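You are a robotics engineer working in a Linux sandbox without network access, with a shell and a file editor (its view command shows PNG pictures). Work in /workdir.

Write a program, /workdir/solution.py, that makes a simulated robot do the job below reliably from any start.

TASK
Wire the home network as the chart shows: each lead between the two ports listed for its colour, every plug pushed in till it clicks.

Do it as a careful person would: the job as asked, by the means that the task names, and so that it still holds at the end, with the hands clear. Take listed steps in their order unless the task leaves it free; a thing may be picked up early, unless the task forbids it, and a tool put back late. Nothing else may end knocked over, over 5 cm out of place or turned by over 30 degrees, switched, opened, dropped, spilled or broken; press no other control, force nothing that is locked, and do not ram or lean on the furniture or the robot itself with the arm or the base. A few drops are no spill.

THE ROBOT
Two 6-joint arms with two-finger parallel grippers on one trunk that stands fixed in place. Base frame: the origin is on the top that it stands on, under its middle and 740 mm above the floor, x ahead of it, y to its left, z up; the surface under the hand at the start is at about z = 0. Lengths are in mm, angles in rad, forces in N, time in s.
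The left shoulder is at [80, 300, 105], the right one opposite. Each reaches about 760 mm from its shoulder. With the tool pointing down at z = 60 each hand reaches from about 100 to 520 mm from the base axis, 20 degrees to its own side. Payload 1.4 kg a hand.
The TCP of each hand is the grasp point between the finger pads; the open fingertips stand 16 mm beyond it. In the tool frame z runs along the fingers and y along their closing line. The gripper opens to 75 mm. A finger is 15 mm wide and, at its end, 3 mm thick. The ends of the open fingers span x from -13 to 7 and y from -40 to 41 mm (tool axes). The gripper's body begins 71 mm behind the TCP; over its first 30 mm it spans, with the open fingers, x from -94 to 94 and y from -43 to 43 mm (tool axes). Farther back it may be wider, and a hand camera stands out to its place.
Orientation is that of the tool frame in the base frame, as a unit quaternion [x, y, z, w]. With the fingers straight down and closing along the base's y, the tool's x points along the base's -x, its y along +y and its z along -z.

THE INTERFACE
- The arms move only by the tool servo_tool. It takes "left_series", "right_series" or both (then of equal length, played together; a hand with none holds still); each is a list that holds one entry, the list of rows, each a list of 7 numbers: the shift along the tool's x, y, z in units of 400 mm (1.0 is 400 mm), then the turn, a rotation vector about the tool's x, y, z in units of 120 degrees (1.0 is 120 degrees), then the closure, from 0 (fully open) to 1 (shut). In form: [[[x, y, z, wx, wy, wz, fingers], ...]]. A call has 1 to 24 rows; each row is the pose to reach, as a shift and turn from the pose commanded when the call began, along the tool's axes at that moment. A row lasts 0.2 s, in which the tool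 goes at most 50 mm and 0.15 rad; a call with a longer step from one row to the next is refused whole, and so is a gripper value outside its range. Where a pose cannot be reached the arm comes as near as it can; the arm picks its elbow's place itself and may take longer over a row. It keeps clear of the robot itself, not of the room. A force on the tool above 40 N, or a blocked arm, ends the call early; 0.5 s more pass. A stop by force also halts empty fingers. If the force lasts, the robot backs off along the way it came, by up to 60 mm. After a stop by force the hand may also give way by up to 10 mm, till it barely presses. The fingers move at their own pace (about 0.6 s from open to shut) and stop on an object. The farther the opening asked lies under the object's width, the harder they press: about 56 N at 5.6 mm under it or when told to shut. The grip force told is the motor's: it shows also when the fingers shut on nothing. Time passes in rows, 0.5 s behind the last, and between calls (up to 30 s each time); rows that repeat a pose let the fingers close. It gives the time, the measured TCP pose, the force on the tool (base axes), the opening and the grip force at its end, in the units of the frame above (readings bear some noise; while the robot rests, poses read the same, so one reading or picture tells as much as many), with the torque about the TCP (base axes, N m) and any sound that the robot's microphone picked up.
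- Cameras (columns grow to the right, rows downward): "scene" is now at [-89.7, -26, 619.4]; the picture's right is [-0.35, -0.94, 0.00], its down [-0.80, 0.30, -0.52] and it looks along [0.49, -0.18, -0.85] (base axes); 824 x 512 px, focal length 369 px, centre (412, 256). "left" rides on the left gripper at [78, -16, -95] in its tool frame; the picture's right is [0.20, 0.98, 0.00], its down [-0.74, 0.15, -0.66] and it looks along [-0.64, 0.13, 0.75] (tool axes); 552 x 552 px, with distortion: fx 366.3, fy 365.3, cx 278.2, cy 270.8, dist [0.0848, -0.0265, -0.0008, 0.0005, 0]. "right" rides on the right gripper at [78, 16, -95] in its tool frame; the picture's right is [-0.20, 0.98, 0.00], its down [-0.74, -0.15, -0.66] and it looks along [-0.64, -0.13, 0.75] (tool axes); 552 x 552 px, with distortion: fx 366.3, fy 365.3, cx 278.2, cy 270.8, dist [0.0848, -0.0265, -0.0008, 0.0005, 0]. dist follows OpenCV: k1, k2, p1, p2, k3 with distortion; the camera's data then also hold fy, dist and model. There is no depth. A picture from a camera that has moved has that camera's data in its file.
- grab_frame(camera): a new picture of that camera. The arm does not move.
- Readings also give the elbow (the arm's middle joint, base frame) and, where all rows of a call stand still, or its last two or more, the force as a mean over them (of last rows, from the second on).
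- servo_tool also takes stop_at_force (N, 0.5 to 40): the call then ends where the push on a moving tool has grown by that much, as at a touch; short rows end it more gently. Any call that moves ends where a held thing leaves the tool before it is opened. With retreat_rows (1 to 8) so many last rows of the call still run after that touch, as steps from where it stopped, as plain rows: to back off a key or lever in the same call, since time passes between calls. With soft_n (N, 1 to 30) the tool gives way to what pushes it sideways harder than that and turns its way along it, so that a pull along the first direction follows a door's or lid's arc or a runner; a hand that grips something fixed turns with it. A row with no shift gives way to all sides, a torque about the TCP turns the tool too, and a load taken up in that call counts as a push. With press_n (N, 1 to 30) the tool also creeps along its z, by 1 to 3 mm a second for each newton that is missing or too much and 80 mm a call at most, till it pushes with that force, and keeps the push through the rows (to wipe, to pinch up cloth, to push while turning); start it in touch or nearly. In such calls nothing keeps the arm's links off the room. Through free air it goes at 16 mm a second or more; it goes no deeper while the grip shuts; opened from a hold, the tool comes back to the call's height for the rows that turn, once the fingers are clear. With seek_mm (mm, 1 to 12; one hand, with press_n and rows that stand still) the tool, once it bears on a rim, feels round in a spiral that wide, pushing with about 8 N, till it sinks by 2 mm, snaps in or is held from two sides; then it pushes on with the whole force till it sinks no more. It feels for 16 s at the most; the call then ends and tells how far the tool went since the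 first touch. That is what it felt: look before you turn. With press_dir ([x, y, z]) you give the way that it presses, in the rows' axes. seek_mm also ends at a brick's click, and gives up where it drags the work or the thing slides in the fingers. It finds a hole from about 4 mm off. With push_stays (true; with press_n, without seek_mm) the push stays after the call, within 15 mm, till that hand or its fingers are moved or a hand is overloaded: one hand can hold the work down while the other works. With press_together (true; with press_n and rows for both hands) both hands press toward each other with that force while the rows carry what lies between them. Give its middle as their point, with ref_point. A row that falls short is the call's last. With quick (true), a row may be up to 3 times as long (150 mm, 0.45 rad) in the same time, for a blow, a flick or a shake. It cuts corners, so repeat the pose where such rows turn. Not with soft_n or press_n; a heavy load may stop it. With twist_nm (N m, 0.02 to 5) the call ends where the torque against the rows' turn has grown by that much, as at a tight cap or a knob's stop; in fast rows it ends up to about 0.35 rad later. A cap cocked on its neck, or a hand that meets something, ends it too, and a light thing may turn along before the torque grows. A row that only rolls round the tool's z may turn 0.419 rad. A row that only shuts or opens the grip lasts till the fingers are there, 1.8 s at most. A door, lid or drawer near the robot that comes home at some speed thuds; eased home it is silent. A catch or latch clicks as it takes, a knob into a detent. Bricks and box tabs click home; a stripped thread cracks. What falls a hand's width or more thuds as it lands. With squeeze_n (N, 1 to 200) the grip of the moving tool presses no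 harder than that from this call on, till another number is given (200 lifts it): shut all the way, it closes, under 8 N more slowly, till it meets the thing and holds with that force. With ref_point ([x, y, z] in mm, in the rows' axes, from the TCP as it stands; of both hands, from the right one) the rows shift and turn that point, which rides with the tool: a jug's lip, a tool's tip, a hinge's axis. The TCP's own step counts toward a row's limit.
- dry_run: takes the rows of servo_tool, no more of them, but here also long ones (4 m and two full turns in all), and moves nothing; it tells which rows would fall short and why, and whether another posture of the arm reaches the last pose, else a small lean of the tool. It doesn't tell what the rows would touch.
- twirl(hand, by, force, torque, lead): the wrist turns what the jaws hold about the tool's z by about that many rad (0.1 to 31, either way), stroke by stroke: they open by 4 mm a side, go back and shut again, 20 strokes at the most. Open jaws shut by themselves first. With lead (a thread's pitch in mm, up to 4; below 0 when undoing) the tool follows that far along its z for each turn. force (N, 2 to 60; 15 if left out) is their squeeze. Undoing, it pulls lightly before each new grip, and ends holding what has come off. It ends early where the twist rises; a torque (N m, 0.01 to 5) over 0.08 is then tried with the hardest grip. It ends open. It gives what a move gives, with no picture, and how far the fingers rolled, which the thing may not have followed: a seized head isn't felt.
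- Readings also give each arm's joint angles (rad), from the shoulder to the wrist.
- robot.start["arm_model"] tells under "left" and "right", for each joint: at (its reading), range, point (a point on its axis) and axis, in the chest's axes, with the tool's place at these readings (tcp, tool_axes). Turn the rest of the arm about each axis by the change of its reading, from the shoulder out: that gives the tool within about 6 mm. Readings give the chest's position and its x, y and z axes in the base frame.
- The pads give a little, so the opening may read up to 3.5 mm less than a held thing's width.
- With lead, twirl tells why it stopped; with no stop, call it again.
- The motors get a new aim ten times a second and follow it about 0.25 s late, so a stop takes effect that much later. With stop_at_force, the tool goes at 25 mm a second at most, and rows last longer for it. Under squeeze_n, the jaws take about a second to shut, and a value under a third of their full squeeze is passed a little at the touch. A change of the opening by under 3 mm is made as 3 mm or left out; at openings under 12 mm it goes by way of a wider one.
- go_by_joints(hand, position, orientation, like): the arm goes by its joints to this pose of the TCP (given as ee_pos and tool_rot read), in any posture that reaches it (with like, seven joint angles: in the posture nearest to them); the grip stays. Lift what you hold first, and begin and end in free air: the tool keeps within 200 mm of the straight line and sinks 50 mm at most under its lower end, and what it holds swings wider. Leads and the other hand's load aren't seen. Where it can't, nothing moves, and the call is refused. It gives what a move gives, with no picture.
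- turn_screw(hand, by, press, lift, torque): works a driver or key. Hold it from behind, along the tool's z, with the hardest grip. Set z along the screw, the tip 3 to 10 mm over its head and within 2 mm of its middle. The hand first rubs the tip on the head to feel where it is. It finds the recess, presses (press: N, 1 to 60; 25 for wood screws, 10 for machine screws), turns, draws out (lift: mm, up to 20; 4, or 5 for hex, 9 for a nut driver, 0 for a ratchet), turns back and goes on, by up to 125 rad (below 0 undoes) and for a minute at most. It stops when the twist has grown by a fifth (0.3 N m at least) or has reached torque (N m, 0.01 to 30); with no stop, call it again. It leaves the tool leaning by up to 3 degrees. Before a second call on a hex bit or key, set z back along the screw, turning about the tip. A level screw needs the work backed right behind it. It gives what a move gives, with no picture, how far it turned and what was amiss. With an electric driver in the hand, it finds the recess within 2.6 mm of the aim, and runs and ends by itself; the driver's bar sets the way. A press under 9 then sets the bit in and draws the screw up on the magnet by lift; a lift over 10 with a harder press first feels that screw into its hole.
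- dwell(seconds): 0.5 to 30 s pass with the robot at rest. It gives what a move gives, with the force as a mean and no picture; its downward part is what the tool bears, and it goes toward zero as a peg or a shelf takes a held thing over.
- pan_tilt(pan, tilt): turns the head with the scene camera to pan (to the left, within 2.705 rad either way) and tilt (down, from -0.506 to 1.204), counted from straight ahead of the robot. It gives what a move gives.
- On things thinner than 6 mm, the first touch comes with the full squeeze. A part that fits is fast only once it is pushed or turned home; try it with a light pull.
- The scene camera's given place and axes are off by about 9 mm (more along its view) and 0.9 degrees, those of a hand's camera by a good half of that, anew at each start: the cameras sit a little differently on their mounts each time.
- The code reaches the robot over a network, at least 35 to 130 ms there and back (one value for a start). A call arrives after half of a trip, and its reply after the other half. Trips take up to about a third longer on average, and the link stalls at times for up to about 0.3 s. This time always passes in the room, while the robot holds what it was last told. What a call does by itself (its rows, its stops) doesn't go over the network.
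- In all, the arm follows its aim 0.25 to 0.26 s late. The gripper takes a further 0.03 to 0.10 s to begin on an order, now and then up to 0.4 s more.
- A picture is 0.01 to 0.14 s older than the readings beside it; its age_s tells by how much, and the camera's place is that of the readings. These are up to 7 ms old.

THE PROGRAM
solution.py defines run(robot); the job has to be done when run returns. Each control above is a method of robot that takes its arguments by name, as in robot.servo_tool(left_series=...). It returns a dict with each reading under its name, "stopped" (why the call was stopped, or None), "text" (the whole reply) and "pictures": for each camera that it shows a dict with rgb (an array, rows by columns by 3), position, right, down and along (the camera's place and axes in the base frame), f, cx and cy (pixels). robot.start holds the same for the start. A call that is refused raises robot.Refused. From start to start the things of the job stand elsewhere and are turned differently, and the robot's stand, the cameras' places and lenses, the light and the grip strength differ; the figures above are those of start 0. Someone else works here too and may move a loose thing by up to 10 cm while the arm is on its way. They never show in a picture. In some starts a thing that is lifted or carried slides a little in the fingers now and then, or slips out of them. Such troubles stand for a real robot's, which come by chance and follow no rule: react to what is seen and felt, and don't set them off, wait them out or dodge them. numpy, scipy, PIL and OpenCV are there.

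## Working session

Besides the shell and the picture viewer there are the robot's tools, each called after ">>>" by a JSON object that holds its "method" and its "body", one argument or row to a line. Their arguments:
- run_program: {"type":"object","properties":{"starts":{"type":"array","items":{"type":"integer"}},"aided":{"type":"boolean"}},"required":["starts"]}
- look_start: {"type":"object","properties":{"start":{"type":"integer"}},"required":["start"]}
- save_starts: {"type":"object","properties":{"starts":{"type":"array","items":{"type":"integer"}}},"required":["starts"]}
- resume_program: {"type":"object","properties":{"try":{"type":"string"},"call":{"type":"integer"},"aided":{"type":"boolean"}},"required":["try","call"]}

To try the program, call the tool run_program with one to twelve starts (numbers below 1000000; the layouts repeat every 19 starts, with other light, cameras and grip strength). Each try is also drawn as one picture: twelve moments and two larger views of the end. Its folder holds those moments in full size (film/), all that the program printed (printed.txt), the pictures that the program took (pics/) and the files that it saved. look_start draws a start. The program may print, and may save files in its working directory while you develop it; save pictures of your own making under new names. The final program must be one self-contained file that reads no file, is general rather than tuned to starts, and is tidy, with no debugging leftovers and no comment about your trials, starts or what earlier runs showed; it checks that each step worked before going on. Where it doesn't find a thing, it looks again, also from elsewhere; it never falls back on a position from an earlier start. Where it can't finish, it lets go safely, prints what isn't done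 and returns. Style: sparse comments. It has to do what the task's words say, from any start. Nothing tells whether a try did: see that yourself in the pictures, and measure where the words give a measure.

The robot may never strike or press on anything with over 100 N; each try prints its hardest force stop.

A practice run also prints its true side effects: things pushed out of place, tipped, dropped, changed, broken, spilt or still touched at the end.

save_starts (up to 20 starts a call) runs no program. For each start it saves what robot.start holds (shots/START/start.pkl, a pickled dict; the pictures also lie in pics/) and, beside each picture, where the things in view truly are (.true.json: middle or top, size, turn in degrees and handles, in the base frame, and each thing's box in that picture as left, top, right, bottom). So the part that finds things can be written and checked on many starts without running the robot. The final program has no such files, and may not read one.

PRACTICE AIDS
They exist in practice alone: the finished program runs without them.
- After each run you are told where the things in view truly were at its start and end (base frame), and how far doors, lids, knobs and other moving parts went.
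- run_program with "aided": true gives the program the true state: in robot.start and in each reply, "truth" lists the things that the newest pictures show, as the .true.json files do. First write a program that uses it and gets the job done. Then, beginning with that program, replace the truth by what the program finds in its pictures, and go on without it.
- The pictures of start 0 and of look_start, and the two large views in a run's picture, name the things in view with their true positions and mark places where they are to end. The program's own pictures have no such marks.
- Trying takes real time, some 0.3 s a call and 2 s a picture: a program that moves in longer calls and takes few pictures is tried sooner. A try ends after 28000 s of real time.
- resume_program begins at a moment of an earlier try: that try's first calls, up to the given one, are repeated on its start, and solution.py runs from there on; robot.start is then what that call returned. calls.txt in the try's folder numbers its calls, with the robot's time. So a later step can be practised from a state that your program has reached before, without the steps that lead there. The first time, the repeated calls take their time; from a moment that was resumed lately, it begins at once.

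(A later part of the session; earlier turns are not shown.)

```bash
cd /workdir; cat src/c_fingers.py src/d_plugs.py
```

```text
# ---------------------------------------------------------------- the fingers in the hand's picture

def finger_points(side, width, points):
    """Tool-frame points from (x, distance outward of the pad, z)."""
    return np.array([(x, side * (width / 2 + t), z) for x, t, z in points], float)


def finger_outline(width):
    o = Outline()
    for s in (-1, 1):
        near, far, knee, root, corner, ridge, top = finger_points(s, width, [
            (5, 0, 16), (-5, 0, 16), (-16, 0, 4.6), (-45.7, 0, -38), (5, 2.8, 16), (7.1, 6.4, -13.1), (7.6, 19.3, -45)])
        o.line(near, far, (0, 0, 1), 0, 6)
        o.line(far, knee, (-1, 0, 0), 0, 8)
        o.line(knee, root, (-1, 0, 0), 0, 10)
        o.line(near, corner, (1, 0, 1), 0, 4)
        o.line(corner, ridge, (0, s, 0), 0, 10)
        o.line(ridge, top, (0, s, 0), 0, 10)
    return o.array()


def finger_response(view, uv, kind):
    return slope(np.log(sample(view.rgb, uv).max(-1) + 25)) / 0.05


def fit_mount(view, width, told):
    """The camera's pose in the tool frame, by the open fingers, and the share of edges that fit."""
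    edges = finger_outline(width)
    dv, du = np.gradient(cv2.GaussianBlur(np.log(view.rgb.max(-1) + 25), (0, 0), 1.5))
    gradient = np.dstack([du, dv])
    moves = np.mgrid[-44:45, -44:45].reshape(2, -1).T
    best = (-np.inf, None)
    for depth in range(-15, 16, 3):
        T = shift(0, 0, depth) @ inv(told)
        uv, normal = across(view, T, edges)
        score = np.tanh(10 * (sample(gradient, uv + moves[:, None]) * normal).sum(-1)).sum(1)
        if score.max() > best[0]:
            best = (score.max(), shift(*moves[score.argmax()] * T[2, 3] / view.focal) @ T)
    T, _, edges, good = fit_outline(view, best[1], lambda T: edges, finger_response, inv(told),
                                    [6, 6, 6, 0.01, 0.01, 0.01], [6, 4, 3, 2, 1.5], told)
    return inv(T), good.mean()


def hide_fingers(view, mount, width, both=True):
    """Marks what the hand hides. Of a thing between the fingers, only the camera's side is hidden."""
    view.hidden[:] = 0
    view.hidden[:100] = 1
    lower = [(5, 0.2, 16), (-5, 0.2, 16), (5, 2.8, 16), (-5, 2.8, 16), (-16, 0.2, 4.6)]
    middle = [(7.1, 0.9, -13.1), (7.1, 6.4, -13.1), (-28.3, 0, -13.1), (-28.3, 4, -13.1)]
    upper = [(8, 1.5, -45), (7.6, 19.3, -45), (-50, 0, -45), (-50, 15, -45)]
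    root = [(10, 0, -71), (10, 28, -71), (-60, 0, -71), (-60, 28, -71)]
    for s in (-1, 1) if both else (np.sign(mount[1, 3]),):
        for part in (lower + middle, middle + upper, upper + root):
            view.hide(carry(inv(mount), finger_points(s, width, part)))


# ---------------------------------------------------------------- plugs in a picture

TABLE_COLOUR = np.array([130, 163, 188], np.float32)
# Each lead's hue, how far it may be off (degrees), and its least saturation.
HUES = {
    "red": (0, 13, 0.45), "orange": (28, 12, 0.42), "yellow": (54, 14, 0.38), "green": (135, 25, 0.35),
    "teal": (182, 14, 0.48), "blue": (219, 16, 0.56), "purple": (272, 24, 0.33), "pink": (326, 21, 0.17),
}


class Shape:
    """A plug's nose and body, each as length, width and height, and its length with the boot."""

    def __init__(self, nose, body, length):
        self.nose, self.body, self.length = np.array(nose), np.array(body), length
        self.back = -nose[0] - body[0]
        self.nose_box = np.array([[-nose[0], -nose[1] / 2, -nose[2] / 2], [0, nose[1] / 2, nose[2] / 2]])
        self.body_box = np.array([[self.back, -body[1] / 2, -body[2] / 2], [-nose[0], body[1] / 2, body[2] / 2]])
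        self.boot_box = np.array([[-length - 20, -4.0, -3.6], [self.back - 0.5, 4.0, 3.6]])
        self.rest = body[2] / 2


NETWORK = Shape((13.0, 11.7, 8.0), (23.6, 14.0, 12.0), 49.0)
USB = Shape((8.1, 11.8, 4.5), (23.7, 15.8, 8.9), 45.0)
NOSE, BODY, GLEAM = range(3)
LYING = (4, 4, 2.5, 0.06, 0.04, 0.15)
FINE = (4, 3, 2, 1.5)


def shape_of(colour):
    return USB if colour == "black" else NETWORK


def ramp(value, low, high):
    return np.clip((value - low) / (high - low), 0, 1)


def balance(view):
    """Finds the gains that give the table its known colour, and each pixel's brightness against its surroundings."""
    v, u = np.mgrid[10:view.size[1]:8, 10:view.size[0]:8].reshape(2, -1)
    spot = view.on_plane(np.c_[u, v], 0)
    rgb = view.rgb[v, u]
    ratio = rgb[:, 2] / (rgb[:, 0] + 1)
    table = ((spot[:, 0] < -5) & (spot[:, 0] > -400) & (spot[:, 1] > -500) & (spot[:, 1] < 420) & (view.hidden[v, u] == 0)
             & (ratio > 1.12) & (ratio < 2.1) & (rgb[:, 1] > 55))
    view.gain = TABLE_COLOUR / np.median(rgb[table], 0) if table.sum() > 30 else np.ones(3, np.float32)
    light = np.minimum(view.rgb[..., 2] * view.gain[2], 195).astype(np.float32)
    size = 71 if view.on_hand else 17
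    around = cv2.morphologyEx(cv2.blur(light, (3, 3)), cv2.MORPH_CLOSE, np.ones((size, size), np.uint8))
    view.shade = (light / (around + 1)).astype(np.float32)


def tones(view, uv):
    """Hue, saturation, brightness and shade, with the table's colour as the standard."""
    full = 253 * view.gain.min()
    rgb = np.minimum(sample(view.rgb, uv) * view.gain, full).astype(np.float32)
    # Glaring pink has more red than the picture holds.
    rgb[..., 0] += np.clip(2 * (rgb[..., 2] - rgb[..., 1]), 0, 45) * ramp(rgb[..., 0] / full, 0.97, 0.995)
    hsv = cv2.cvtColor(rgb.reshape(1, -1, 3), cv2.COLOR_RGB2HSV).reshape(rgb.shape)
    return (*np.moveaxis(hsv, -1, 0), sample(view.shade, uv))


def like_lead(colour, tone):
    hue, saturation, value, shade = tone
    if colour == "black":
        return ramp(shade, 0.6, 0.46) * ramp(saturation * value, 32, 22) * ramp(value, 125, 100)
    middle, spread, least = HUES[colour]
    off = np.abs((hue - middle + 180) % 360 - 180)
    return ramp(off, spread + 3, spread - 3) * ramp(saturation, least - 0.06, least + 0.06) * ramp(value, 30, 50)


def like_nose(tone):
    _, saturation, value, _ = tone
    return ramp(saturation, 0.27, 0.17) * ramp(value, 100, 140) * (1 - like_lead("pink", tone))


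def behind(points, eye, box):
    with np.errstate(divide="ignore", invalid="ignore"):
        a, b = (box[:, None] - points) / (eye - points)
    return np.maximum(np.minimum(a, b).max(1), 0) < np.maximum(a, b).min(1)


def box_outline(box, eye, radius, kind):
    """The silhouette of a box with rounded edges, seen from eye."""
    o = Outline()
    low, high = box[0] + radius, box[1] - radius
    for a in range(3):
        b, c = (a + 1) % 3, (a + 2) % 3
        for sb in (-1, 1):
            for sc in (-1, 1):
                start = low.copy()
                start[b], start[c] = (high if sb > 0 else low)[b], (high if sc > 0 else low)[c]
                if ((eye - start)[b] * sb > 0) == ((eye - start)[c] * sc > 0):
                    continue
                out = unit(np.cross(np.eye(3)[a], eye - start))
                out *= np.sign(out[b] * sb + out[c] * sc)
                span = np.eye(3)[a] * (high - low)
                o.line(start + radius * out, start + radius * out + span, out, kind, 10 if a == 0 else 8 if a == 1 else 5)
    return o.array()


def plug_outline(shape, T):
    eye = inv(T)[:3, 3]
    body = box_outline(shape.body_box, eye, 1.0, BODY)
    body = body[~behind(body[:, :3], eye, shape.boot_box)]
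    if shape is NETWORK:
        nose = box_outline(shape.nose_box, eye, 0.0, NOSE)
        latch = (body[:, 0] > -shape.nose[0] - 1.5) & (np.abs(body[:, 1]) < 3) & (body[:, 2] > 0)
        return np.vstack([nose[~behind(nose[:, :3], eye, shape.body_box + [[-0.5], [0.5]])], body[~latch]])
    # A black side that is seen at a low angle mirrors the table, and the top's rear edge gleams.
    _, wide, high = shape.body_box[1]
    low = (np.abs(body[:, 3]) > 0.9) & (body[:, 2] < 0) & (abs(eye[1]) < 0.4 * np.linalg.norm(eye))
    body[low, 2], body[low, 10] = high - 1.2, 0.9
    gleam = Outline()
    gleam.line((shape.back + 0.4, -wide, high - 0.2), (shape.back + 0.4, wide, high - 0.2), (1, 0, 1), GLEAM, 8, 0.7)
    return np.vstack([body, gleam.array()]) if eye[0] < shape.back else body


def plug_response(colour):
    def respond(view, uv, kind):
        rgb = sample(view.rgb, uv) * view.gain
        if colour == "black":
            light = np.log(rgb.mean(-1) + 20)
            ridge = smooth(light) - np.maximum(np.roll(smooth(light), 5, 1), np.roll(smooth(light), -5, 1))
            dark = np.roll(smooth(light), 4, 1) < np.percentile(light, 15) + 0.35
            return np.where((kind == BODY)[:, None], slope(light) * dark / 0.025, ridge / 0.04)
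        change = slope(rgb)
        tone = tones(view, uv)
        lead, nose = like_lead(colour, tone), like_nose(tone)
        body = np.linalg.norm(change, axis=-1) * (smooth(np.roll(lead, 4, 1) * (1 - np.roll(lead, -4, 1))) > 0.25)
        tip = -change.sum(-1) / 1.7 * (smooth(np.roll(nose, 4, 1)) > 0.25)
        return np.where((kind == BODY)[:, None], body, tip) / 6

    return respond


def smooth(values):
    return gaussian_filter1d(values, 1.5, axis=1, mode="nearest")


def fit_plug(view, colour, start, prior, sigma, reaches, search=0):
    """Refines a plug's pose in the view's frame. Gives the pose, its information and which edge points fit."""
    shape, respond, back = shape_of(colour), plug_response(colour), inv(view.T)
    T = back @ start
    if search:
        T = best_shift(view, T, plug_outline(shape, T), respond, search)
    T, info, _, good = fit_outline(view, T, lambda T: plug_outline(shape, T), respond, back @ prior, sigma, reaches,
                                   shift(-22))
    return view.T @ T, info, good


def fit_lying(view, colour, plug):
    """Fits a loose plug near this pose. Cords may prop up its rear, its nose or all of it."""
    shape = shape_of(colour)
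    plug, _, good = fit_plug(view, colour, plug, plug, LYING, (6,) + FINE, 18)
    best = (1.15 * good.sum(), plug, good)
    for pitch, rise in [(0, 6), (10, 2.5), (20, 6), (10, 8), (-10, 3), (30, 9)] if good.sum() < 0.8 * len(good) else []:
        T = shift(*middle_of(plug)[:2], shape.rest + rise) @ turn(heading(plug), pitch * DEG) @ shift(22)
        T, _, good = fit_plug(view, colour, T, T, LYING, (6,) + FINE, 24)
        best = max(best, (good.sum(), T, good), key=lambda fit: fit[0])
    return best[1:]


def plug_probes(shape):
    """Spots in and around a lying plug: its body, boot and nose, and the space beside them and ahead."""
    def grid(xs, ys, z):
        return np.array([(x, y, z) for x in xs for y in ys], float)

    nose, wide = shape.nose[0], shape.body[1] / 2
    return [grid(np.linspace(shape.back + 2, -nose - 2, 5), (2.2 - wide, 0, wide - 2.2), 1),
            grid(np.linspace(-shape.length - 3, shape.back - 4, 5), (0,), 0),
            grid(np.linspace(-0.55 * nose, -1.5, 3), (-3, 0, 3), 1.5),
            grid(np.linspace(shape.back + 2, -2, 6), (-wide - 4.5, wide + 4.5), 0),
            grid(shape.back - np.array([7, 10, 13]), (-7, 7), 0),
            grid((5, 8, 11), (-2, 0, 2), 0)]


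def plug_scores(view, colour, spots):
    """How much a plug seems to lie at each of these (x, y, z, yaw) of its nose."""
    means = []
    c, s = np.cos(spots[:, 3:]), np.sin(spots[:, 3:])
    for k, p in enumerate(plug_probes(shape_of(colour))):
        points = spots[:, None, :3] + np.dstack([c * p[:, 0] - s * p[:, 1], s * p[:, 0] + c * p[:, 1], 0 * c + p[:, 2]])
        uv = view.project(points)
        tone, seen = tones(view, uv), view.shows(uv)
        lead, white = like_lead(colour, tone), like_nose(tone) * (colour != "black")
        like = lead if k < 2 else white if k == 2 else 1 - np.maximum(lead, 0.6 * white)
        if colour == "black" and k:
            eye = view.T[:3, 3]
            seen &= (points[..., 0] - eye[0]) * eye[2] / (eye[2] - points[..., 2]) + eye[0] < -3
        means.append(np.where(seen, like, 0.3 if k < 3 else 0.8).mean(1) * (k != 1 or points[..., 0].max(1) < -4))
    body, boot, nose, beside, neck, ahead = means
    if colour == "black":
        return body ** 2 * (0.05 + 0.95 * boot) * (0.2 + 0.8 * beside) * (0.4 + 0.6 * neck) * (0.2 + 0.8 * ahead ** 2)
    return body * (0.1 + 0.9 * nose) * (0.55 + 0.45 * boot) * (0.25 + 0.75 * beside) * (0.7 + 0.3 * neck) * (0.7 + 0.3 * ahead)


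def find_plugs(view, colour, area):
    """The plugs of a colour that lie in an area (x from, x to, y from, y to), each with its score."""
    shape, least = shape_of(colour), 0.45 if colour == "black" else 0.22
    x, y = np.meshgrid(np.arange(area[0], min(area[1], -4), 1.5), np.arange(area[2], area[3], 1.5), indexing="ij")
    if min(x.shape) < 3:
        return []
    uv = view.project(np.dstack([x, y, 0 * x + shape.rest]))
    lead = (like_lead(colour, tones(view, uv)) * view.shows(uv)).astype(np.float32)
    thick = cv2.GaussianBlur(lead, (0, 0), 3.5)
    found = []
    for _ in range(12):
        _, top, _, (j, i) = cv2.minMaxLoc(thick)
        if top < 0.42:
            break
        cv2.circle(thick, (j, i), 7, 0, -1)
        best = np.array([x[i, j], y[i, j], 0.0])
        for steps in [(np.arange(-6, 7, 3), np.arange(-6, 7, 3), np.arange(-180, 180, 12) * DEG),
                      (np.arange(-2, 3), np.arange(-2, 3), np.arange(-9, 10, 3) * DEG)]:
            trials = best + np.array(np.meshgrid(*steps)).reshape(3, -1).T
            reach = shape.nose[0] + shape.body[0] / 2
            spots = np.c_[trials[:, 0] + reach * np.cos(trials[:, 2]), trials[:, 1] + reach * np.sin(trials[:, 2]),
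                          np.full(len(trials), shape.rest), trials[:, 2]]
            scores = plug_scores(view, colour, spots)
            near = scores >= 0.98 * scores.max()
            k = scores.argmax()
            near &= np.abs(trials[:, 2] - trials[k, 2]) < 0.4
            best, spot = trials[near].mean(0), spots[near].mean(0)
        score, T = scores[k], shift(*spot[:3]) @ turn(spot[3])
        if T[0, 3] > 8:
            continue
        if score > least and view.on_hand:
            fitted, _, good = fit_plug(view, colour, T, T, LYING, FINE, 5)
            sure = ramp(good.sum() / max(len(good), 36), 0.35, 0.75)
            found.append((score ** 0.5 * (0.2 + 0.8 * sure), fitted if sure > 0.3 else T))
        elif score > least:
            found.append((score / 2, T))
    kept = []
    for score, T in sorted(found, key=lambda pair: -pair[0]):
        if all(np.linalg.norm(middle_of(T) - middle_of(other)) > 11 for _, other in kept):
            kept.append((score, T))
    return kept


def grid_on(plug, xs, ys, z):
    x, y = np.meshgrid(xs, ys, indexing="ij")
    return carry(plug, np.dstack([x, y, 0 * x + z]))


def latch_up(view, plug):
    """Above 1 where a latch shows on top, as a bump in the body's front edge and as a short bar behind that."""
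    x, y = np.arange(-32, -5, 0.25), np.arange(-6, 6.1, 0.25)
    rgb = np.log(sample(view.rgb, view.project(grid_on(plug, x, y, NETWORK.rest))) + 20)
    light = rgb.max(-1)
    paling = gaussian_filter1d(gaussian_filter1d(rgb.min(-1) - light / 2, 2, axis=0, order=1), 2, axis=1)
    weight = np.maximum(paling, 0) ** 3 * (np.abs(x + 13) < 3.5)[:, None] + 1e-15
    front = x @ weight / weight.sum(0)
    ridge = (gaussian_filter1d(light, 2, axis=0) - gaussian_filter1d(light, 8, axis=0))[np.abs(x + 24.2) < 2.2]
    middles = np.array([-0.75, -0.25, 0.25, 0.75])[:, None]
    inner, outer = np.abs(y - middles) < 1.4, np.abs(np.abs(y - middles) - 3.7) < 0.7
    contrast = inner / inner.sum(1)[:, None] - outer / outer.sum(1)[:, None]
    return np.clip((contrast @ front).max() / 0.55, 0, 2) + min(np.abs(contrast @ ridge.T).max() / 0.07, 2)


def latch_aside(view, colour, plug):
    """Of a plug on its side: by how much the latch stands out more to the left than to the right."""
    steps = []
    for side in (1, -1):
        uv = view.project(grid_on(plug, np.arange(-31, -16, 0.25), side * np.arange(3, 11, 0.2), 4))
        edge = 0.2 * np.minimum.accumulate(like_lead(colour, tones(view, uv)), axis=1).sum(1)
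        step = gaussian_filter1d(edge[:-12] - edge[12:], 2)
        steps.append(step.max() - np.median(step))
    return steps[0] - steps[1]


def shortfall(view, colour, port):
    """How far the plug in a port is from home: 0 if that cannot be made out, None if no plug is there."""
    shape = shape_of(colour)
    starts = [seat(port, shape.nose[0] - short) for short in (0, 3, 6)]
    fits = [fit_plug(view, colour, T, T, (4, 0.7, 0.5, 0.01, 0.02, 0.03), FINE) for T in starts]
    plug, _, good = max(fits, key=lambda fit: fit[2].sum())
    uv = view.project(carry(plug, plug_probes(shape)[0]))
    if (view.shows(uv) & (like_lead(colour, tones(view, uv)) < 0.3)).mean() > 0.75:
        return None
    return shape.nose[0] - plug[0, 3] if good.sum() > 18 else 0.0


def heading(plug):
    return np.arctan2(plug[1, 0], plug[0, 0])


def middle_of(plug):
    return carry(plug, (-22, 0, 0))


def seat(port, depth):
    """A plug's pose at this depth in a port."""
    return shift(depth, PORTS[port], PORT_Z + 0.4)


def corners(box):
    return np.array([(x, y, z) for x in box[:, 0] for y in box[:, 1] for z in box[:, 2]])


def hide_plug(view, colour, plug):
    shape = shape_of(colour)
    for box in (shape.body_box, shape.boot_box):
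        view.hide(carry(inv(view.T) @ plug, corners(box)))


def clutter(view, points, colours):
    """Whether a lead of these colours shows at each of these points."""
    uv = view.project(points)
    tone = tones(view, uv)
    like = [like_nose(tone) if colour == "white" else like_lead(colour, tone) for colour in colours]
    return (np.max(like, 0) > 0.5) & view.shows(uv)


def disc(radius):
    return cv2.getStructuringElement(cv2.MORPH_ELLIPSE, (2 * radius + 1,) * 2)
```

```bash
cd /workdir; cat src/e_kin.py src/f_arm.py
```

```text
# ---------------------------------------------------------------- kinematics

JOINTS = [0, 1, 3, 4, 5, 6]


class Chain:
    def __init__(self, model, chest):
        self.at = np.array(model["at"])[JOINTS]
        self.points = np.array(model["point"])[JOINTS] + chest
        self.axes = unit(np.array(model["axis"])[JOINTS])
        self.limits = np.array(model["range"])[JOINTS]
        self.tool = pose(Rotation.from_matrix(np.array(model["tool_axes"]).T).as_matrix(), model["tcp"] + chest)

    def forward(self, q):
        """The tool's pose and the Jacobian at the TCP."""
        T, axes, points = np.eye(4), [], []
        for axis, point, angle in zip(self.axes, self.points, q - self.at):
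            axes.append(T[:3, :3] @ axis)
            points.append(carry(T, point))
            rot = cv2.Rodrigues(axis * angle)[0]
            T = T @ pose(rot, point - rot @ point)
        T = T @ self.tool
        axes = np.array(axes)
        return T, np.vstack([np.cross(axes, T[:3, 3] - np.array(points)).T, axes.T])

    def inverse(self, T, q, zeros):
        """The joint angles for a pose, and how far they fall short of it."""
        scale = np.array([1, 1, 1, 60, 60, 60.0])
        for _ in range(50):
            now, J = self.forward(q + zeros)
            miss = scale * np.r_[T[:3, 3] - now[:3, 3], Rotation.from_matrix(T[:3, :3] @ now[:3, :3].T).as_rotvec()]
            if np.linalg.norm(miss) < 0.01:
                break
            J = J * scale[:, None]
            step = np.linalg.solve(J.T @ J + 20 * np.eye(6), J.T @ miss)
            J = J * (q != np.where(step < 0, *self.limits.T))
            step = np.linalg.solve(J.T @ J + 20 * np.eye(6), J.T @ miss)
            if np.abs(step).max() < 1e-5:
                break
            q = np.clip(q + step * min(1, 0.4 / np.abs(step).max()), *self.limits.T)
        return q, np.linalg.norm(miss)


# ---------------------------------------------------------------- an arm

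# How far friction and weight hold each joint off its aim, and the joints' springs (N mm a rad).
LAG = np.array([6.5, 17, 16, 15, 15, 14]) * 1e-3
SAG = np.array([0, 2.5, 2.5, 0, 0, 0]) * 1e-3
SHAKE = LAG * [1, 1, -1, -1, 1, 1]
STIFFNESS = np.array([80, 80, 80, 11, 11, 11]) * 1e3
OPEN = 75.0
DOWN = pose(np.diag([-1.0, 1.0, -1.0]))
# Spreads of the base's place, the joints' zeros, the tool's place and a part that changes from pose to pose.
DOUBT = np.r_[14, 8, 3, 0.005, 0.005, 0.025, [0.035] * 6, [1.0] * 3, [0.008] * 3, [1.3] * 3, [0.005] * 3]
PLAY = np.r_[[0.7] * 3, [0.003] * 3]
STRAIN = np.r_[[2.0] * 3, [0.008] * 3]


class Mishap(Exception):
    """A step that did not work."""


def hand_pose(position, yaw=0.0, tilt=0.0):
    """The tool with its fingers leaning forward by tilt."""
    return shift(*position) @ turn(yaw, -tilt) @ DOWN


class Arm:
    """Moves the fingers to poses in the row frame, and learns from the ports where they truly are."""

    def __init__(self, robot, side, base, plugged):
        self.robot, self.side, self.base, self.plugged = robot, side, base, plugged
        self.chain = Chain(robot.start["arm_model"][side], np.array(robot.start["chest position"]))
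        self.note(robot.start)
        self.aim = self.q.copy()
        self.opening, self.clicked, self.stopped = OPEN, False, False
        self.held, self.colour = None, None
        self.told_mount = inv(self.chain.forward(self.q)[0]) @ View(robot.start["pictures"][side]).told
        self.mount = self.told_mount
        self.error, self.doubt = np.zeros(24), np.diag(DOUBT ** 2)
        self.sighted_at = self.tool()

    def note(self, reply):
        self.width = reply[self.side + "_width"]
        q = np.array(reply[self.side + "_joint angles"])[JOINTS]
        T, J = self.chain.forward(q)
        miss = np.array(reply[self.side + "_ee_pos"]) - T[:3, 3]
        self.q = q + J[:3].T @ np.linalg.solve(J[:3] @ J[:3].T + 1e4 * np.eye(3), miss)

    def listen(self, reply):
        self.clicked |= any(sound in str(reply.get("heard")) for sound in ("snap", "click"))

    def tool(self, q=None, error=None):
        q, e = self.q if q is None else q, self.error if error is None else error
        return twist(e[:6]) @ self.base @ self.chain.forward(q + e[6:12])[0] @ twist(e[12:18] + e[18:])

    def joints(self, tool, near=None):
        """The readings at which the fingers are at this pose, and how far they fall short."""
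        e = self.error
        T = inv(twist(e[:6]) @ self.base) @ tool @ inv(twist(e[12:18] + e[18:]))
        return self.chain.inverse(T, self.q if near is None else near, e[6:12])

    def reaches(self, tool, spare=0.04):
        """Whether the arm can take this pose, with so much to spare in its joints and clear of its own shoulder."""
        q, short = self.joints(tool, self.chain.at)
        room = np.minimum(q - self.chain.limits[:, 0], self.chain.limits[:, 1] - q).min()
        parts = carry(self.chain.forward(q)[0], [(0, 0, 0), self.told_mount[:3, 3], (0, 0, -150), (0, 0, -250)])
        gaps = np.linalg.norm(parts - self.chain.points[0] - (0, 0, 25), axis=1)
        return short < 0.5 and room > spare and (gaps > (175, 106, 130, 130)).all()

    def rows(self, aims):
        origin, closure = inv(self.chain.forward(self.aim)[0]), float(np.clip(1 - self.opening / OPEN, 0, 1))
        units = [400] * 3 + [120 * DEG] * 3
        return [[*map(float, untwist(origin @ self.chain.forward(q)[0]) / units), closure] for q in aims]

    def play(self, aims):
        """Sends joint aims as rows, in as many calls as they need. False if a call was stopped."""
        aims = self.spaced(aims)
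        for first in range(0, len(aims), 24):
            part = aims[first:first + 24]
            try:
                reply = self.robot.servo_tool(**{self.side + "_series": [self.rows(part)]})
            except self.robot.Refused as refusal:
                raise Mishap("a move was refused") from refusal
            self.note(reply)
            self.listen(reply)
            if reply["stopped"]:
                self.aim, self.stopped = self.q.copy(), True
                return False
            self.aim = part[-1]
        return True

    def path(self, *legs):
        """Joint aims for straight legs, each a pose and its mm a row, leading each joint by what its friction takes.

        Gives the aims, and the angles that the joints should then have.
        """
        here, q = self.tool(), self.q
        lead = np.clip(self.aim - q + SAG, -LAG, LAG)
        aims, run = [], np.zeros(6)
        for target, pace in legs:
            way, spin = target[:3, 3] - here[:3, 3], untwist(inv(here) @ target)[3:]
            count = int(max(np.linalg.norm(way) / pace, np.linalg.norm(spin) / min(0.09, pace / 200))) + 1
            for k in np.arange(1, count + 1) / count:
                step, short = self.joints(shift(*k * way) @ here @ twist(np.r_[0, 0, 0, k * spin]), q)
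                if short > 15:
                    raise Mishap("out of reach")
                run = np.where(run * (step - q) < 0, 0, run) + step - q
                lead = np.where(np.abs(run) > 0.002, np.sign(run) * LAG, lead)
                aims.append(np.clip(step + lead - SAG, *self.chain.limits.T))
                q = step
            here = target
        return aims, q

    def move(self, *targets, pace=30.0, rest=2, settle=False):
        """Goes through these poses. To settle, a fading shake lets the joints slip to the middle of their friction's band."""
        aims, q = self.path(*[(target, pace) for target in targets])
        if settle:
            aims += [q - SAG + SHAKE * a * (-1) ** k for k, a in enumerate(np.linspace(1.9, 0.7, 8))] + [q - SAG]
        else:
            aims += aims[-1:] * rest
        return self.play(aims)

    def regain(self):
        """After a stop the robot's aim is not known. In free air, it is where the joints settle."""
        self.stopped = False
        self.play([self.aim + SHAKE * a * (-1) ** k for k, a in enumerate(np.linspace(2.2, 0.6, 12))] + [self.aim] * 2)
        self.aim = self.q - SAG

    def bearing(self, q, wrench):
        """How far the aims lie off the angles q for the held plug to press with this force and torque at its nose."""
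        T, J = self.chain.forward(q + self.error[6:12])
        nose = T[:3, :3] @ self.held[:3]
        force, torque = nose[:, :3] @ wrench[:3], nose[:, :3] @ wrench[3:]
        return J.T @ np.r_[force, np.cross(nose[:, 3], force) + torque] / STIFFNESS

    def spaced(self, aims):
        """The aims with more between them where a row would be too long."""
        out, last = [], self.aim
        for q in aims:
            d = untwist(inv(self.chain.forward(last)[0]) @ self.chain.forward(q)[0])
            count = int(max(np.linalg.norm(d[:3]) / 45, np.linalg.norm(d[3:]) / 0.135)) + 1
            out += [last + (q - last) * (k + 1) / count for k in range(count)]
            last = q
        return out

    def grip(self, opening, rows=3):
        self.opening = opening
        self.play([self.aim] * rows)

    def picture(self):
        reply = self.robot.grab_frame(camera=self.side)
        self.listen(reply)
        view = View(reply["pictures"][self.side])
        view.T = self.tool() @ self.mount
        hide_fingers(view, self.mount, self.width)
        balance(view)
        return view

    def look(self, learn=True):
        """A picture from the hand, placed by the ports where they show."""
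        view = self.picture()
        for port, colour in self.plugged.items():
            hide_plug(view, colour, seat(port, shape_of(colour).nose[0]))
        clear = view.hidden.copy()
        if self.held is not None:
            hide_plug(view, self.colour, self.tool() @ self.held)
        view.placed = self.sight(view, learn)
        view.hidden = clear
        return view

    def expect(self):
        """How the errors show in the tool's pose, and the spread of that pose."""
        here = self.tool()
        keep = np.r_[np.ones(18), [np.exp(-np.linalg.norm(here[:3, 3] - self.sighted_at[:3, 3]) / 120)] * 6]
        self.error = self.error * keep
        self.doubt = self.doubt * np.outer(keep, keep) + np.diag((1 - keep ** 2) * DOUBT ** 2)
        self.sighted_at = here = self.tool()
        H = np.array([untwist(inv(here) @ self.tool(error=self.error + 1e-5 * e)) / 1e-5 for e in np.eye(24)]).T
        return H, H @ self.doubt @ H.T + np.diag(PLAY ** 2)

    def sight(self, view, learn=True, start=None):
        """Sets the view's pose by the ports that it shows, and learns from that unless the arm is strained."""
        H, spread = self.expect()
        view.T = self.tool() @ self.mount
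        loose = spread if learn else spread + np.diag(STRAIN ** 2)
        T, info, ports, cases = fit_row(view, view.T if start is None else start, view.T, loose, inv(self.mount),
                                        [4, 3, 2, 1.5], 13 if start is None else 4)
        if ports.sum() < max(8, 0.45 * len(ports)) or ports.sum() + cases.sum() < 24:
            return False
        if learn:
            gain = self.doubt @ H.T @ np.linalg.inv(spread)
            self.error = self.error + gain @ untwist(inv(self.tool()) @ T @ inv(self.mount))
            self.doubt = self.doubt - gain @ (spread - np.linalg.inv(info)) @ gain.T
        view.T = T
        return True
```

```bash
cd /workdir; cat src/g_hand.py
```

```text
# ---------------------------------------------------------------- what a hand does with a plug

TILT = 30 * DEG
CRUISE = 78.0
CORD = 5.5
# Holds, each the fingers' tilt and the hand's turn against the plug. The firm ones can push it home.
FIRM = [(TILT, a * DEG) for a in (0, 22, -22)]
LIGHT = [(8 * DEG, a * DEG) for a in (0, 25, -25, 180)]
# Places for the pads, each how far ahead of the body's rear, how far off the table, and how poor a choice it is.
AT_REAR = [(d, 0, 0.1 * abs(d)) for d in (0, -2, 2, 4, 6)]
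ANYWHERE = (AT_REAR + [(d, 0, 1.0) for d in (9, 12, 15)] + [(d, 5, 2.8 + 0.03 * d) for d in (0, 4, 8, 12)]
            + [(d, 0, 3.0) for d in (-26, -31, -36, -41)])
UPRIGHT, ON_SIDE, INVERTED = range(3)


class Cramped(Mishap):
    """The plug cannot be taken as it lies."""


class Unseated(Mishap):
    """The plug did not go home."""


def raised(T, z):
    return shift(0, 0, max(z - T[2, 3], 0)) @ T


def level(plug):
    return shift(*plug[:3, 3]) @ turn(heading(plug))


def lying(colour, x, y, yaw=0.0):
    return shift(x, y, shape_of(colour).rest) @ turn(yaw)


def grasp_pose(colour, plug, hold=FIRM[0], along=0.0, aside=0.0):
    """The tool with its pads so far ahead of the rear of the plug's body, and down to its underside."""
    shape = shape_of(colour)
    pads = shift(*carry(plug, (shape.back + 7.5 + along, 0, 0))) @ turn(heading(plug) + hold[1])
    tilt = hold[0] + np.clip(plug[2, 0], -0.35, 0.07)
    return pads @ hand_pose((-5, aside, -shape.rest), 0, tilt) @ shift(-5, 0, -16)


class Surroundings:
    """What lies round a plug, on a half-millimetre grid. The cords of plugged leads are off the table near the row."""

    def __init__(self, view, colour, plug, plugged):
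        self.shape = shape = shape_of(colour)
        xs, ys = np.arange(-100, 20, 0.5), np.arange(-40, 40.1, 0.5)
        x, y = np.meshgrid(xs, ys, indexing="ij")
        points = grid_on(level(plug), xs, ys, 3 - shape.rest)
        half = np.where(x > shape.back, shape.body[1] / 2, np.where(x > -shape.length, 4.2, CORD / 2))
        foreign = [other for other in HUES if other != colour]
        self.covered = clutter(view, grid_on(plug, xs[80:200], ys[76:85], 4), foreign).sum() > 40

        hidden = view.hidden.copy()
        for box in (shape.nose_box, shape.body_box):
            view.hide(carry(inv(view.T) @ plug, corners(box + [[-0.5], [0.5]])))
        same, bright, white, black = (clutter(view, points, colours) for colours in ([colour], HUES, ["white"], ["black"]))
        rise = ramp(points[..., :1], -140, -50) * (0, 0, 24)
        hanging = np.any([clutter(view, points + k * rise, [other]) for k in (0.5, 0.75, 1) for other in plugged
                          if other != colour] + [points[..., 0] > -3], 0) & (rise[..., 2] > 4)
        view.hidden = hidden

        def thick(mask, radius):
            return cv2.morphologyEx(np.uint8(mask), cv2.MORPH_OPEN, disc(radius)) > 0

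        own = (np.abs(y) < half) & (x < 0)
        # What is dark right beside a lead is its shadow.
        black &= cv2.dilate(np.uint8(bright | white | own), disc(11)) == 0
        self.own = own | thick(same & bright & (np.abs(y) < half + 2 + 6 * ramp(-x, 40, 70)), 1)
        near = cv2.dilate(np.uint8(self.own), disc(2)) > 0
        self.high = (thick(bright & ~near | black, 8) | thick(white | hanging, 2)) & ~near
        self.low = thick(bright | black, 2) & ~near | self.high

    def fingers(self, hold, places):
        """The best of these places, then the fingers' offset to the left, their opening and the room that they have."""
        span, across = np.meshgrid(np.arange(-11, 5.5) if hold in FIRM else np.arange(-7, 7.5), np.arange(-28, 28.1, 0.5))
        offsets, options = across[:, 0], []
        for along, above, cost in places:
            others = self.high if above else self.low
            room = 0.5 * cv2.distanceTransform(np.uint8(~(self.own | others)), cv2.DIST_L2, 3)
            spots = carry(shift(self.shape.back + 7.5 + along) @ turn(hold[1]), np.dstack([span, across, 0 * span]))
            spots = 2 * (spots[..., 1::-1] + (40, 100))
            # The jaws must not sweep anything else in.
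            met = offsets[sample(np.float32(others), spots).max(1) > 0.5]
            beyond = (offsets >= met[met >= 0].min(initial=99)) | (offsets <= met[met <= 0].max(initial=-99))
            free = np.minimum(sample(room, spots).min(1) - 1.7, np.where(beyond, -2, 5.5))
            merit = free - 0.12 * np.abs(np.abs(offsets) - (9 if along > -10 else 5))
            left, right = (np.where(side * offsets > 0, merit, -np.inf).argmax() for side in (1, -1))
            least = min(free[left], free[right])
            options.append((min(merit[left], merit[right]) - cost - 4 * (least < 0.3), along, above,
                            (offsets[left] + offsets[right]) / 2, offsets[left] - offsets[right] - 3.2, least))
        return max(options)[1:]


class Hand(Arm):
    gripped, covered = 0.0, False

    def go(self, *targets, **how):
        """A move through free air."""
        self.move(*targets, **how)
        self.check()
        if np.abs((self.aim - self.q) / LAG).max() > 5:
            self.regain()

    def check(self):
        if self.held is not None and self.width < max(self.gripped - 1.5, 0.7):
            self.gripped = self.width
            if self.width < 0.7:
                self.held = None
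            self.regain()
            raise Mishap("the plug slipped")
        if self.stopped:
            self.regain()
            raise Mishap("the arm was stopped")

    def travel(self, target, height=CRUISE, **how):
        self.go(raised(self.tool(), height), raised(target, height), target, **how)

    def within_reach(self, x, y, z, yaw=0.0, tilt=14 * DEG):
        """The nearest pose to this one that the arm can take."""
        x = min(x, -45)
        for dx, dy in sorted(np.mgrid[-80:81:20, -100:101:20].reshape(2, -1).T.tolist(), key=np.linalg.norm):
            tool = hand_pose((x + dx, y + dy, z), yaw, tilt)
            if x + dx <= -45 and self.reaches(tool):
                return tool
        raise Mishap("out of reach")

    def withdraw(self):
        """Goes to its own side, out of the other hand's way."""
        x, y, _ = carry(self.base, (300, 345 if self.side == "left" else -345, 0))
        if np.linalg.norm(self.tool()[:3, 3] - (x, y, 150)) > 30:
            self.go(raised(self.tool(), CRUISE), hand_pose((x, y, 150), 0, 12 * DEG), pace=40, rest=0)

    def calibrate(self, poses):
        """Finds the camera's place on the hand and the arm's errors. Gives the pictures."""
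        shots = []
        for x, y, z, yaw, tilt in poses:
            self.go(self.within_reach(x, y, z, yaw * DEG, tilt * DEG), pace=40, rest=3)
            shots.append((self.picture(), self.q))
        brightest = View(self.robot.start["pictures"][self.side])
        brightest.rgb = np.max([brightest.rgb] + [view.rgb for view, _ in shots], 0)
        self.mount = fit_mount(brightest, self.width, self.told_mount)[0]
        for k, (view, self.q) in enumerate(shots):
            hide_fingers(view, self.mount, self.width)
            start, guess = None, self.tool() @ self.mount
            if k < 2:
                at = shift(*guess[:3, 3])
                start = find_row(view, [at @ turn(a * DEG, 0, b * DEG) @ shift(dx) @ inv(at) @ guess
                                        for a in (-4, 0, 4) for b in (-3, 0, 3) for dx in (-15, 0, 15)], (40, 30), 6)[0]
            view.placed = self.sight(view, True, start)
            balance(view)
        return [view for view, _ in shots]

    def close_look(self, learn=True, both=False):
        view = self.look(learn)
        hide_fingers(view, self.mount, self.width, both)
        view.tool = view.T @ inv(self.mount)
        return view

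    def hover(self, colour, plug, hold, aside=0.0):
        """Looks at a plug from just above it. Gives the picture and the plug's pose."""
        self.travel(shift(0, 0, 32) @ grasp_pose(colour, plug, hold, 0, aside), settle=True)
        view = self.close_look(both=True)
        plug, good = fit_lying(view, colour, plug)
        if good.sum() < max(16, 0.4 * len(good)):
            raise Mishap("the plug is not there")
        return view, plug

    def latch_side(self, colour, plug, hold):
        """Looks straight along a plug that lies on its side. Positive if its latch points to the left."""
        self.opening = 60
        view, plug = self.hover(colour, plug, hold, -self.mount[1, 3])
        return latch_aside(view, colour, plug)

    def shut(self):
        self.grip(0, 5)
        self.gripped = self.width

    def pick(self, colour, plug, hold, places=AT_REAR):
        """Takes hold of a plug. Tells which way up it lies."""
        shape = shape_of(colour)
        self.opening = 32
        view, plug = self.hover(colour, plug, hold)
        around = Surroundings(view, colour, plug, set(self.plugged.values()))
        along, above, aside, opening, room = around.fingers(hold, places)
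        if room < 0.5 and places is AT_REAR:
            raise Cramped("no room for the fingers")
        self.opening, self.covered = opening if room > -1 else opening + 3, around.covered
        plug = self.tool() @ inv(view.tool) @ plug
        grasp = shift(0, 0, above * shape.rest / 6) @ grasp_pose(colour, plug, hold, along, aside)
        if room < 3.5 or abs((inv(grasp) @ self.tool())[1, 3]) > 3:
            self.go(shift(0, 0, 22) @ grasp, pace=8, settle=True)
        self.move(shift(0, 0, 18) @ grasp, shift(0, 0, -0.5) @ grasp, pace=6)
        guess, on_body, latch = inv(self.tool()) @ plug, along > -10, 0.0
        if on_body:
            view = self.close_look(learn=False, both=True)
            guess = view.tool @ guess
            plug = fit_plug(view, colour, guess, guess, (2, 2, 2, 0.03, 0.02, 0.04), (6,) + FINE, 10)[0]
            guess, latch = inv(view.tool) @ plug, latch_up(view, plug)
        self.shut()
        if not (shape.body[2] - 2.5 < self.width < shape.body[1] + 0.3 if on_body else 1 < self.width < 8.5):
            self.let_go(self.width + 10)
            raise Mishap("the grip missed")
        # The jaws centre the plug and square it to themselves.
        pivot = shift(shape.back + 7.5 + along)
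        guess = guess @ pivot
        axis, across = unit(guess[:3, 0] * (1, 0, 1)), np.array([0, np.sign(guess[1, 1]), 0])
        guess = pose(np.array([axis, across, np.cross(axis, across)]).T, guess[:3, 3] * (1, 0, 1))
        self.held, self.colour = guess @ inv(pivot), colour
        if on_body:
            view = self.close_look(learn=False)
            self.refit(view)
            latch += latch_up(view, view.tool @ self.held)
        return ON_SIDE if self.width < shape.body[1] - 2 else INVERTED if latch < 2 and shape is NETWORK else UPRIGHT

    def holding(self, plug):
        """The tool's pose for the held plug to be here."""
        return plug @ inv(self.held)

    def bring(self, *places, pace=22):
        """Lifts the held plug, from under a cord if need be, and carries it through those of these poses that are in reach."""
        here = self.tool() @ self.held
        drawn = self.holding(shift(*(-40 * level(here)[:2, 0]), 1) @ here)
        if self.covered and self.reaches(drawn):
            self.go(drawn, raised(drawn, CRUISE), pace=12, rest=0)
        else:
            self.go(shift(0, 0, 30) @ self.tool(), pace=12, rest=0)
        tools = [self.holding(plug) for plug in places]
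        self.go(*[tool for tool in tools[:-1] if self.reaches(tool)], tools[-1], pace=pace, rest=0)

    def let_go(self, opening):
        self.held = None
        self.grip(opening)
        self.move(raised(shift(0, 0, 25) @ self.tool(), CRUISE), pace=15, rest=0)
        if self.stopped:
            self.regain()

    def lay(self, plug):
        # The hand's body clears the table only up to a certain tilt.
        plug = plug @ turn(0, max(np.arccos(np.clip(-self.holding(plug)[2, 2], -1, 1)) - 35 * DEG, 0))
        self.go(self.holding(shift(0, 0, 14) @ plug), self.holding(plug), pace=10)
        self.let_go(self.width + 10)

    def roll_route(self, colour, plug, side, way):
        """Poses that turn a plug about a quarter over, like a page, while it goes so far to that side."""
        held = inv(grasp_pose(colour, plug, LIGHT[0])) @ plug
        body = corners(np.array([[-94, -43, -101], [94, 43, -71]]))
        trials = np.mgrid[-130:-49:20, -160:161:20, -60:61:15, 66:85:6].reshape(4, -1).T
        cost = np.hypot(trials[:, 0] - plug[0, 3], trials[:, 1]) + np.abs(trials[:, 2] - heading(plug) / DEG) - 3 * trials[:, 3]
        for x, dy, yaw, roll in trials[np.argsort(cost)]:
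            start = shift(x, plug[1, 3] + dy) @ turn(yaw * DEG)
            end = start @ shift(0, side * way) @ turn(0, 0, -side * roll * DEG)
            low = carry(end @ inv(held), body)
            if low[:, 0].max() > (-50 if self.plugged else -20) or not TABLE[2] < carry(end @ inv(held), (0, 0, -250))[1] < TABLE[3]:
                continue
            end = shift(0, 0, max(16 - low[:, 2].min(), 30)) @ end
            route = [shift(0, 0, 75) @ start, raised(shift(*-0.5 * side * way * start[:3, 1]) @ end, 100), end]
            if all(self.reaches(T @ inv(held), 0.25) for T in route[::-1]):
                return route
        return None

    def roll(self, route):
        self.bring(*route, pace=16)
        self.go(self.holding(route[-1]))
        self.held = None
        self.grip(40, 4)
        back = self.tool() @ shift(0, 0, -25)
        self.go(back, shift(0, 0, 40) @ back, pace=10, rest=0)
        self.go(self.within_reach(*carry(route[-1], (-40, 0, 0))[:2], 120), pace=25, rest=0)

    def refit(self, view):
        """Finds the plug between the fingers anew, also where it has slid. Gives the share of its edges that fit."""
        guess = view.tool @ self.held
        plug, _, good = fit_plug(view, self.colour, guess, guess, (0.6, 0.3, 0.6, 0.01, 0.02, 0.012), FINE)
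        share = good.sum() / max(len(good), 1)
        if share < 0.55:
            slid, _, better = fit_plug(view, self.colour, guess, guess, (3, 0.3, 3, 0.01, 0.1, 0.012), (6,) + FINE, 16)
            if better.sum() > max(1.25 * good.sum(), 0.55 * len(better)):
                plug, share = slid, better.mean()
        self.held = inv(view.tool) @ plug
        return share

    def offset(self, port):
        """Where the held plug's nose is seen to be, from the port's mouth."""
        return (inv(seat(port, 0)) @ self.close_look(learn=False).tool @ self.held)[:3, 3]

    def rock(self, port, force, depth, cycles=3, thrust=0.0):
        """Pushes the held plug on, rocking it from side to side. Thrust along the fingers adds to what the wrist can give."""
        tool = self.holding(seat(port, depth))
        q = self.joints(tool)[0]
        push, twisting = self.bearing(q, np.eye(6)[0]), self.bearing(q, 1100 * np.eye(6)[5])
        push *= min(force, ((0.45 - np.abs(twisting)) / np.abs(push)).min())
        T, J = self.chain.forward(q + self.error[6:12])
        push += thrust * T[:3, 2] @ J[:3] / STIFFNESS
        return self.play([q - SAG + push + way * twisting for way in (1, 1, -1, -1) * cycles + (0,)])

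    def ease(self, port, depth):
        q = self.joints(self.holding(seat(port, depth)))[0]
        self.play([q - SAG + self.bearing(q, 2 * np.eye(6)[0]) + SHAKE * a for a in (1.5, -1.2, 0.9, 0)])

    def enter(self, port):
        """Sets the held plug's nose into the port."""
        self.go(self.holding(shift(0, 0, 25) @ seat(port, -18)), self.holding(seat(port, -10)), pace=15)
        share = self.refit(self.close_look())
        if share < 0.25 or abs(np.arccos(-self.holding(np.eye(4))[2, 2]) - TILT) > 15 * DEG:
            raise Mishap("the plug has shifted between the fingers")
        lean, last = np.zeros(2), np.full(2, np.inf)
        for dither in [(0, 0), (0, 0), (0, 1.5), (0, -1.5), (1.5, 0), (-1.5, 0), (0, 3), (0, -3)]:
            back, ahead = (self.holding(seat(port, depth) @ shift(0, *lean + dither)) for depth in (-7, 3.5))
            aims, q = self.path((back, 4), (ahead, 2.5))
            self.play(aims + [aims[-1] + self.bearing(q, np.array([f, 0, 0, 0, 0, 0])) for f in (0, 1.5, 3.5, 3.5)])
            self.check()
            seen = self.offset(port)
            depth, miss = seen[0], seen[1:]
            if np.linalg.norm(miss) > 9:
                break
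            if depth > 1.2 or np.linalg.norm(miss) < 1.5 or np.linalg.norm(miss - last) < 0.4:
                self.rock(port, 12, 5, 2)
                deeper = self.offset(port)[0]
                if self.clicked or deeper > max(depth + 1.5, 2) or deeper > 4:
                    return
            lean, last = np.clip(lean - 0.8 * (miss - dither), -5, 5), miss
        raise Unseated("the plug missed its port")

    def press(self, port, forces):
        """Pushes the plug on till it clicks."""
        home = shape_of(self.colour).nose[0]
        for force, thrust in forces:
            if self.clicked or not self.rock(port, force, home - 2, 3, thrust):
                break
        self.ease(port, home if self.clicked else home - 4)

    def push_home(self, port, colour, tilt):
        """Takes a half-seated plug with the hand low behind it, which gives a harder push, and presses it on."""
        shape = shape_of(colour)
        plug = seat(port, shape.nose[0] - 4)
        grasp = grasp_pose(colour, plug, (tilt, 0.0), -1)
        self.held = None
        self.grip(shape.body[1] + 10)
        self.go(shift(0, 0, 16) @ grasp, pace=10, settle=True)
        self.look()
        self.go(grasp, pace=5)
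        self.shut()
        self.held, self.colour = inv(self.close_look(learn=False).tool) @ plug, colour
        self.check()
        self.press(port, [(24, 3), (30, 7), (30, 11), (30, 0)])

    def finish(self, port, colour):
        for tilt in (44, 48):
            if not self.clicked:
                self.push_home(port, colour, tilt * DEG)
        if not self.clicked:
            raise Unseated("no click")
        self.plugged[port] = colour
        self.let_go(self.width + 11)

    def plug_in(self, port):
        self.clicked = False
        self.enter(port)
        self.press(port, [(18, 4), (24, 7), (24, 11)])
        self.finish(port, self.colour)

    def put_down(self):
        """Lays down what the hand holds, well back from the row. Gives that place."""
        here = self.tool() @ self.held
        target = lying(self.colour, min(here[0, 3], -60), here[1, 3], heading(here))
        with suppress(Mishap):
            if here[0, 3] > -30 and here[2, 3] > 15:
                self.go(self.holding(shift(-30 - here[0, 3]) @ here), pace=6)
            self.lay(target)
        if self.held is not None:
            self.let_go(self.width + 10)
        return target
```

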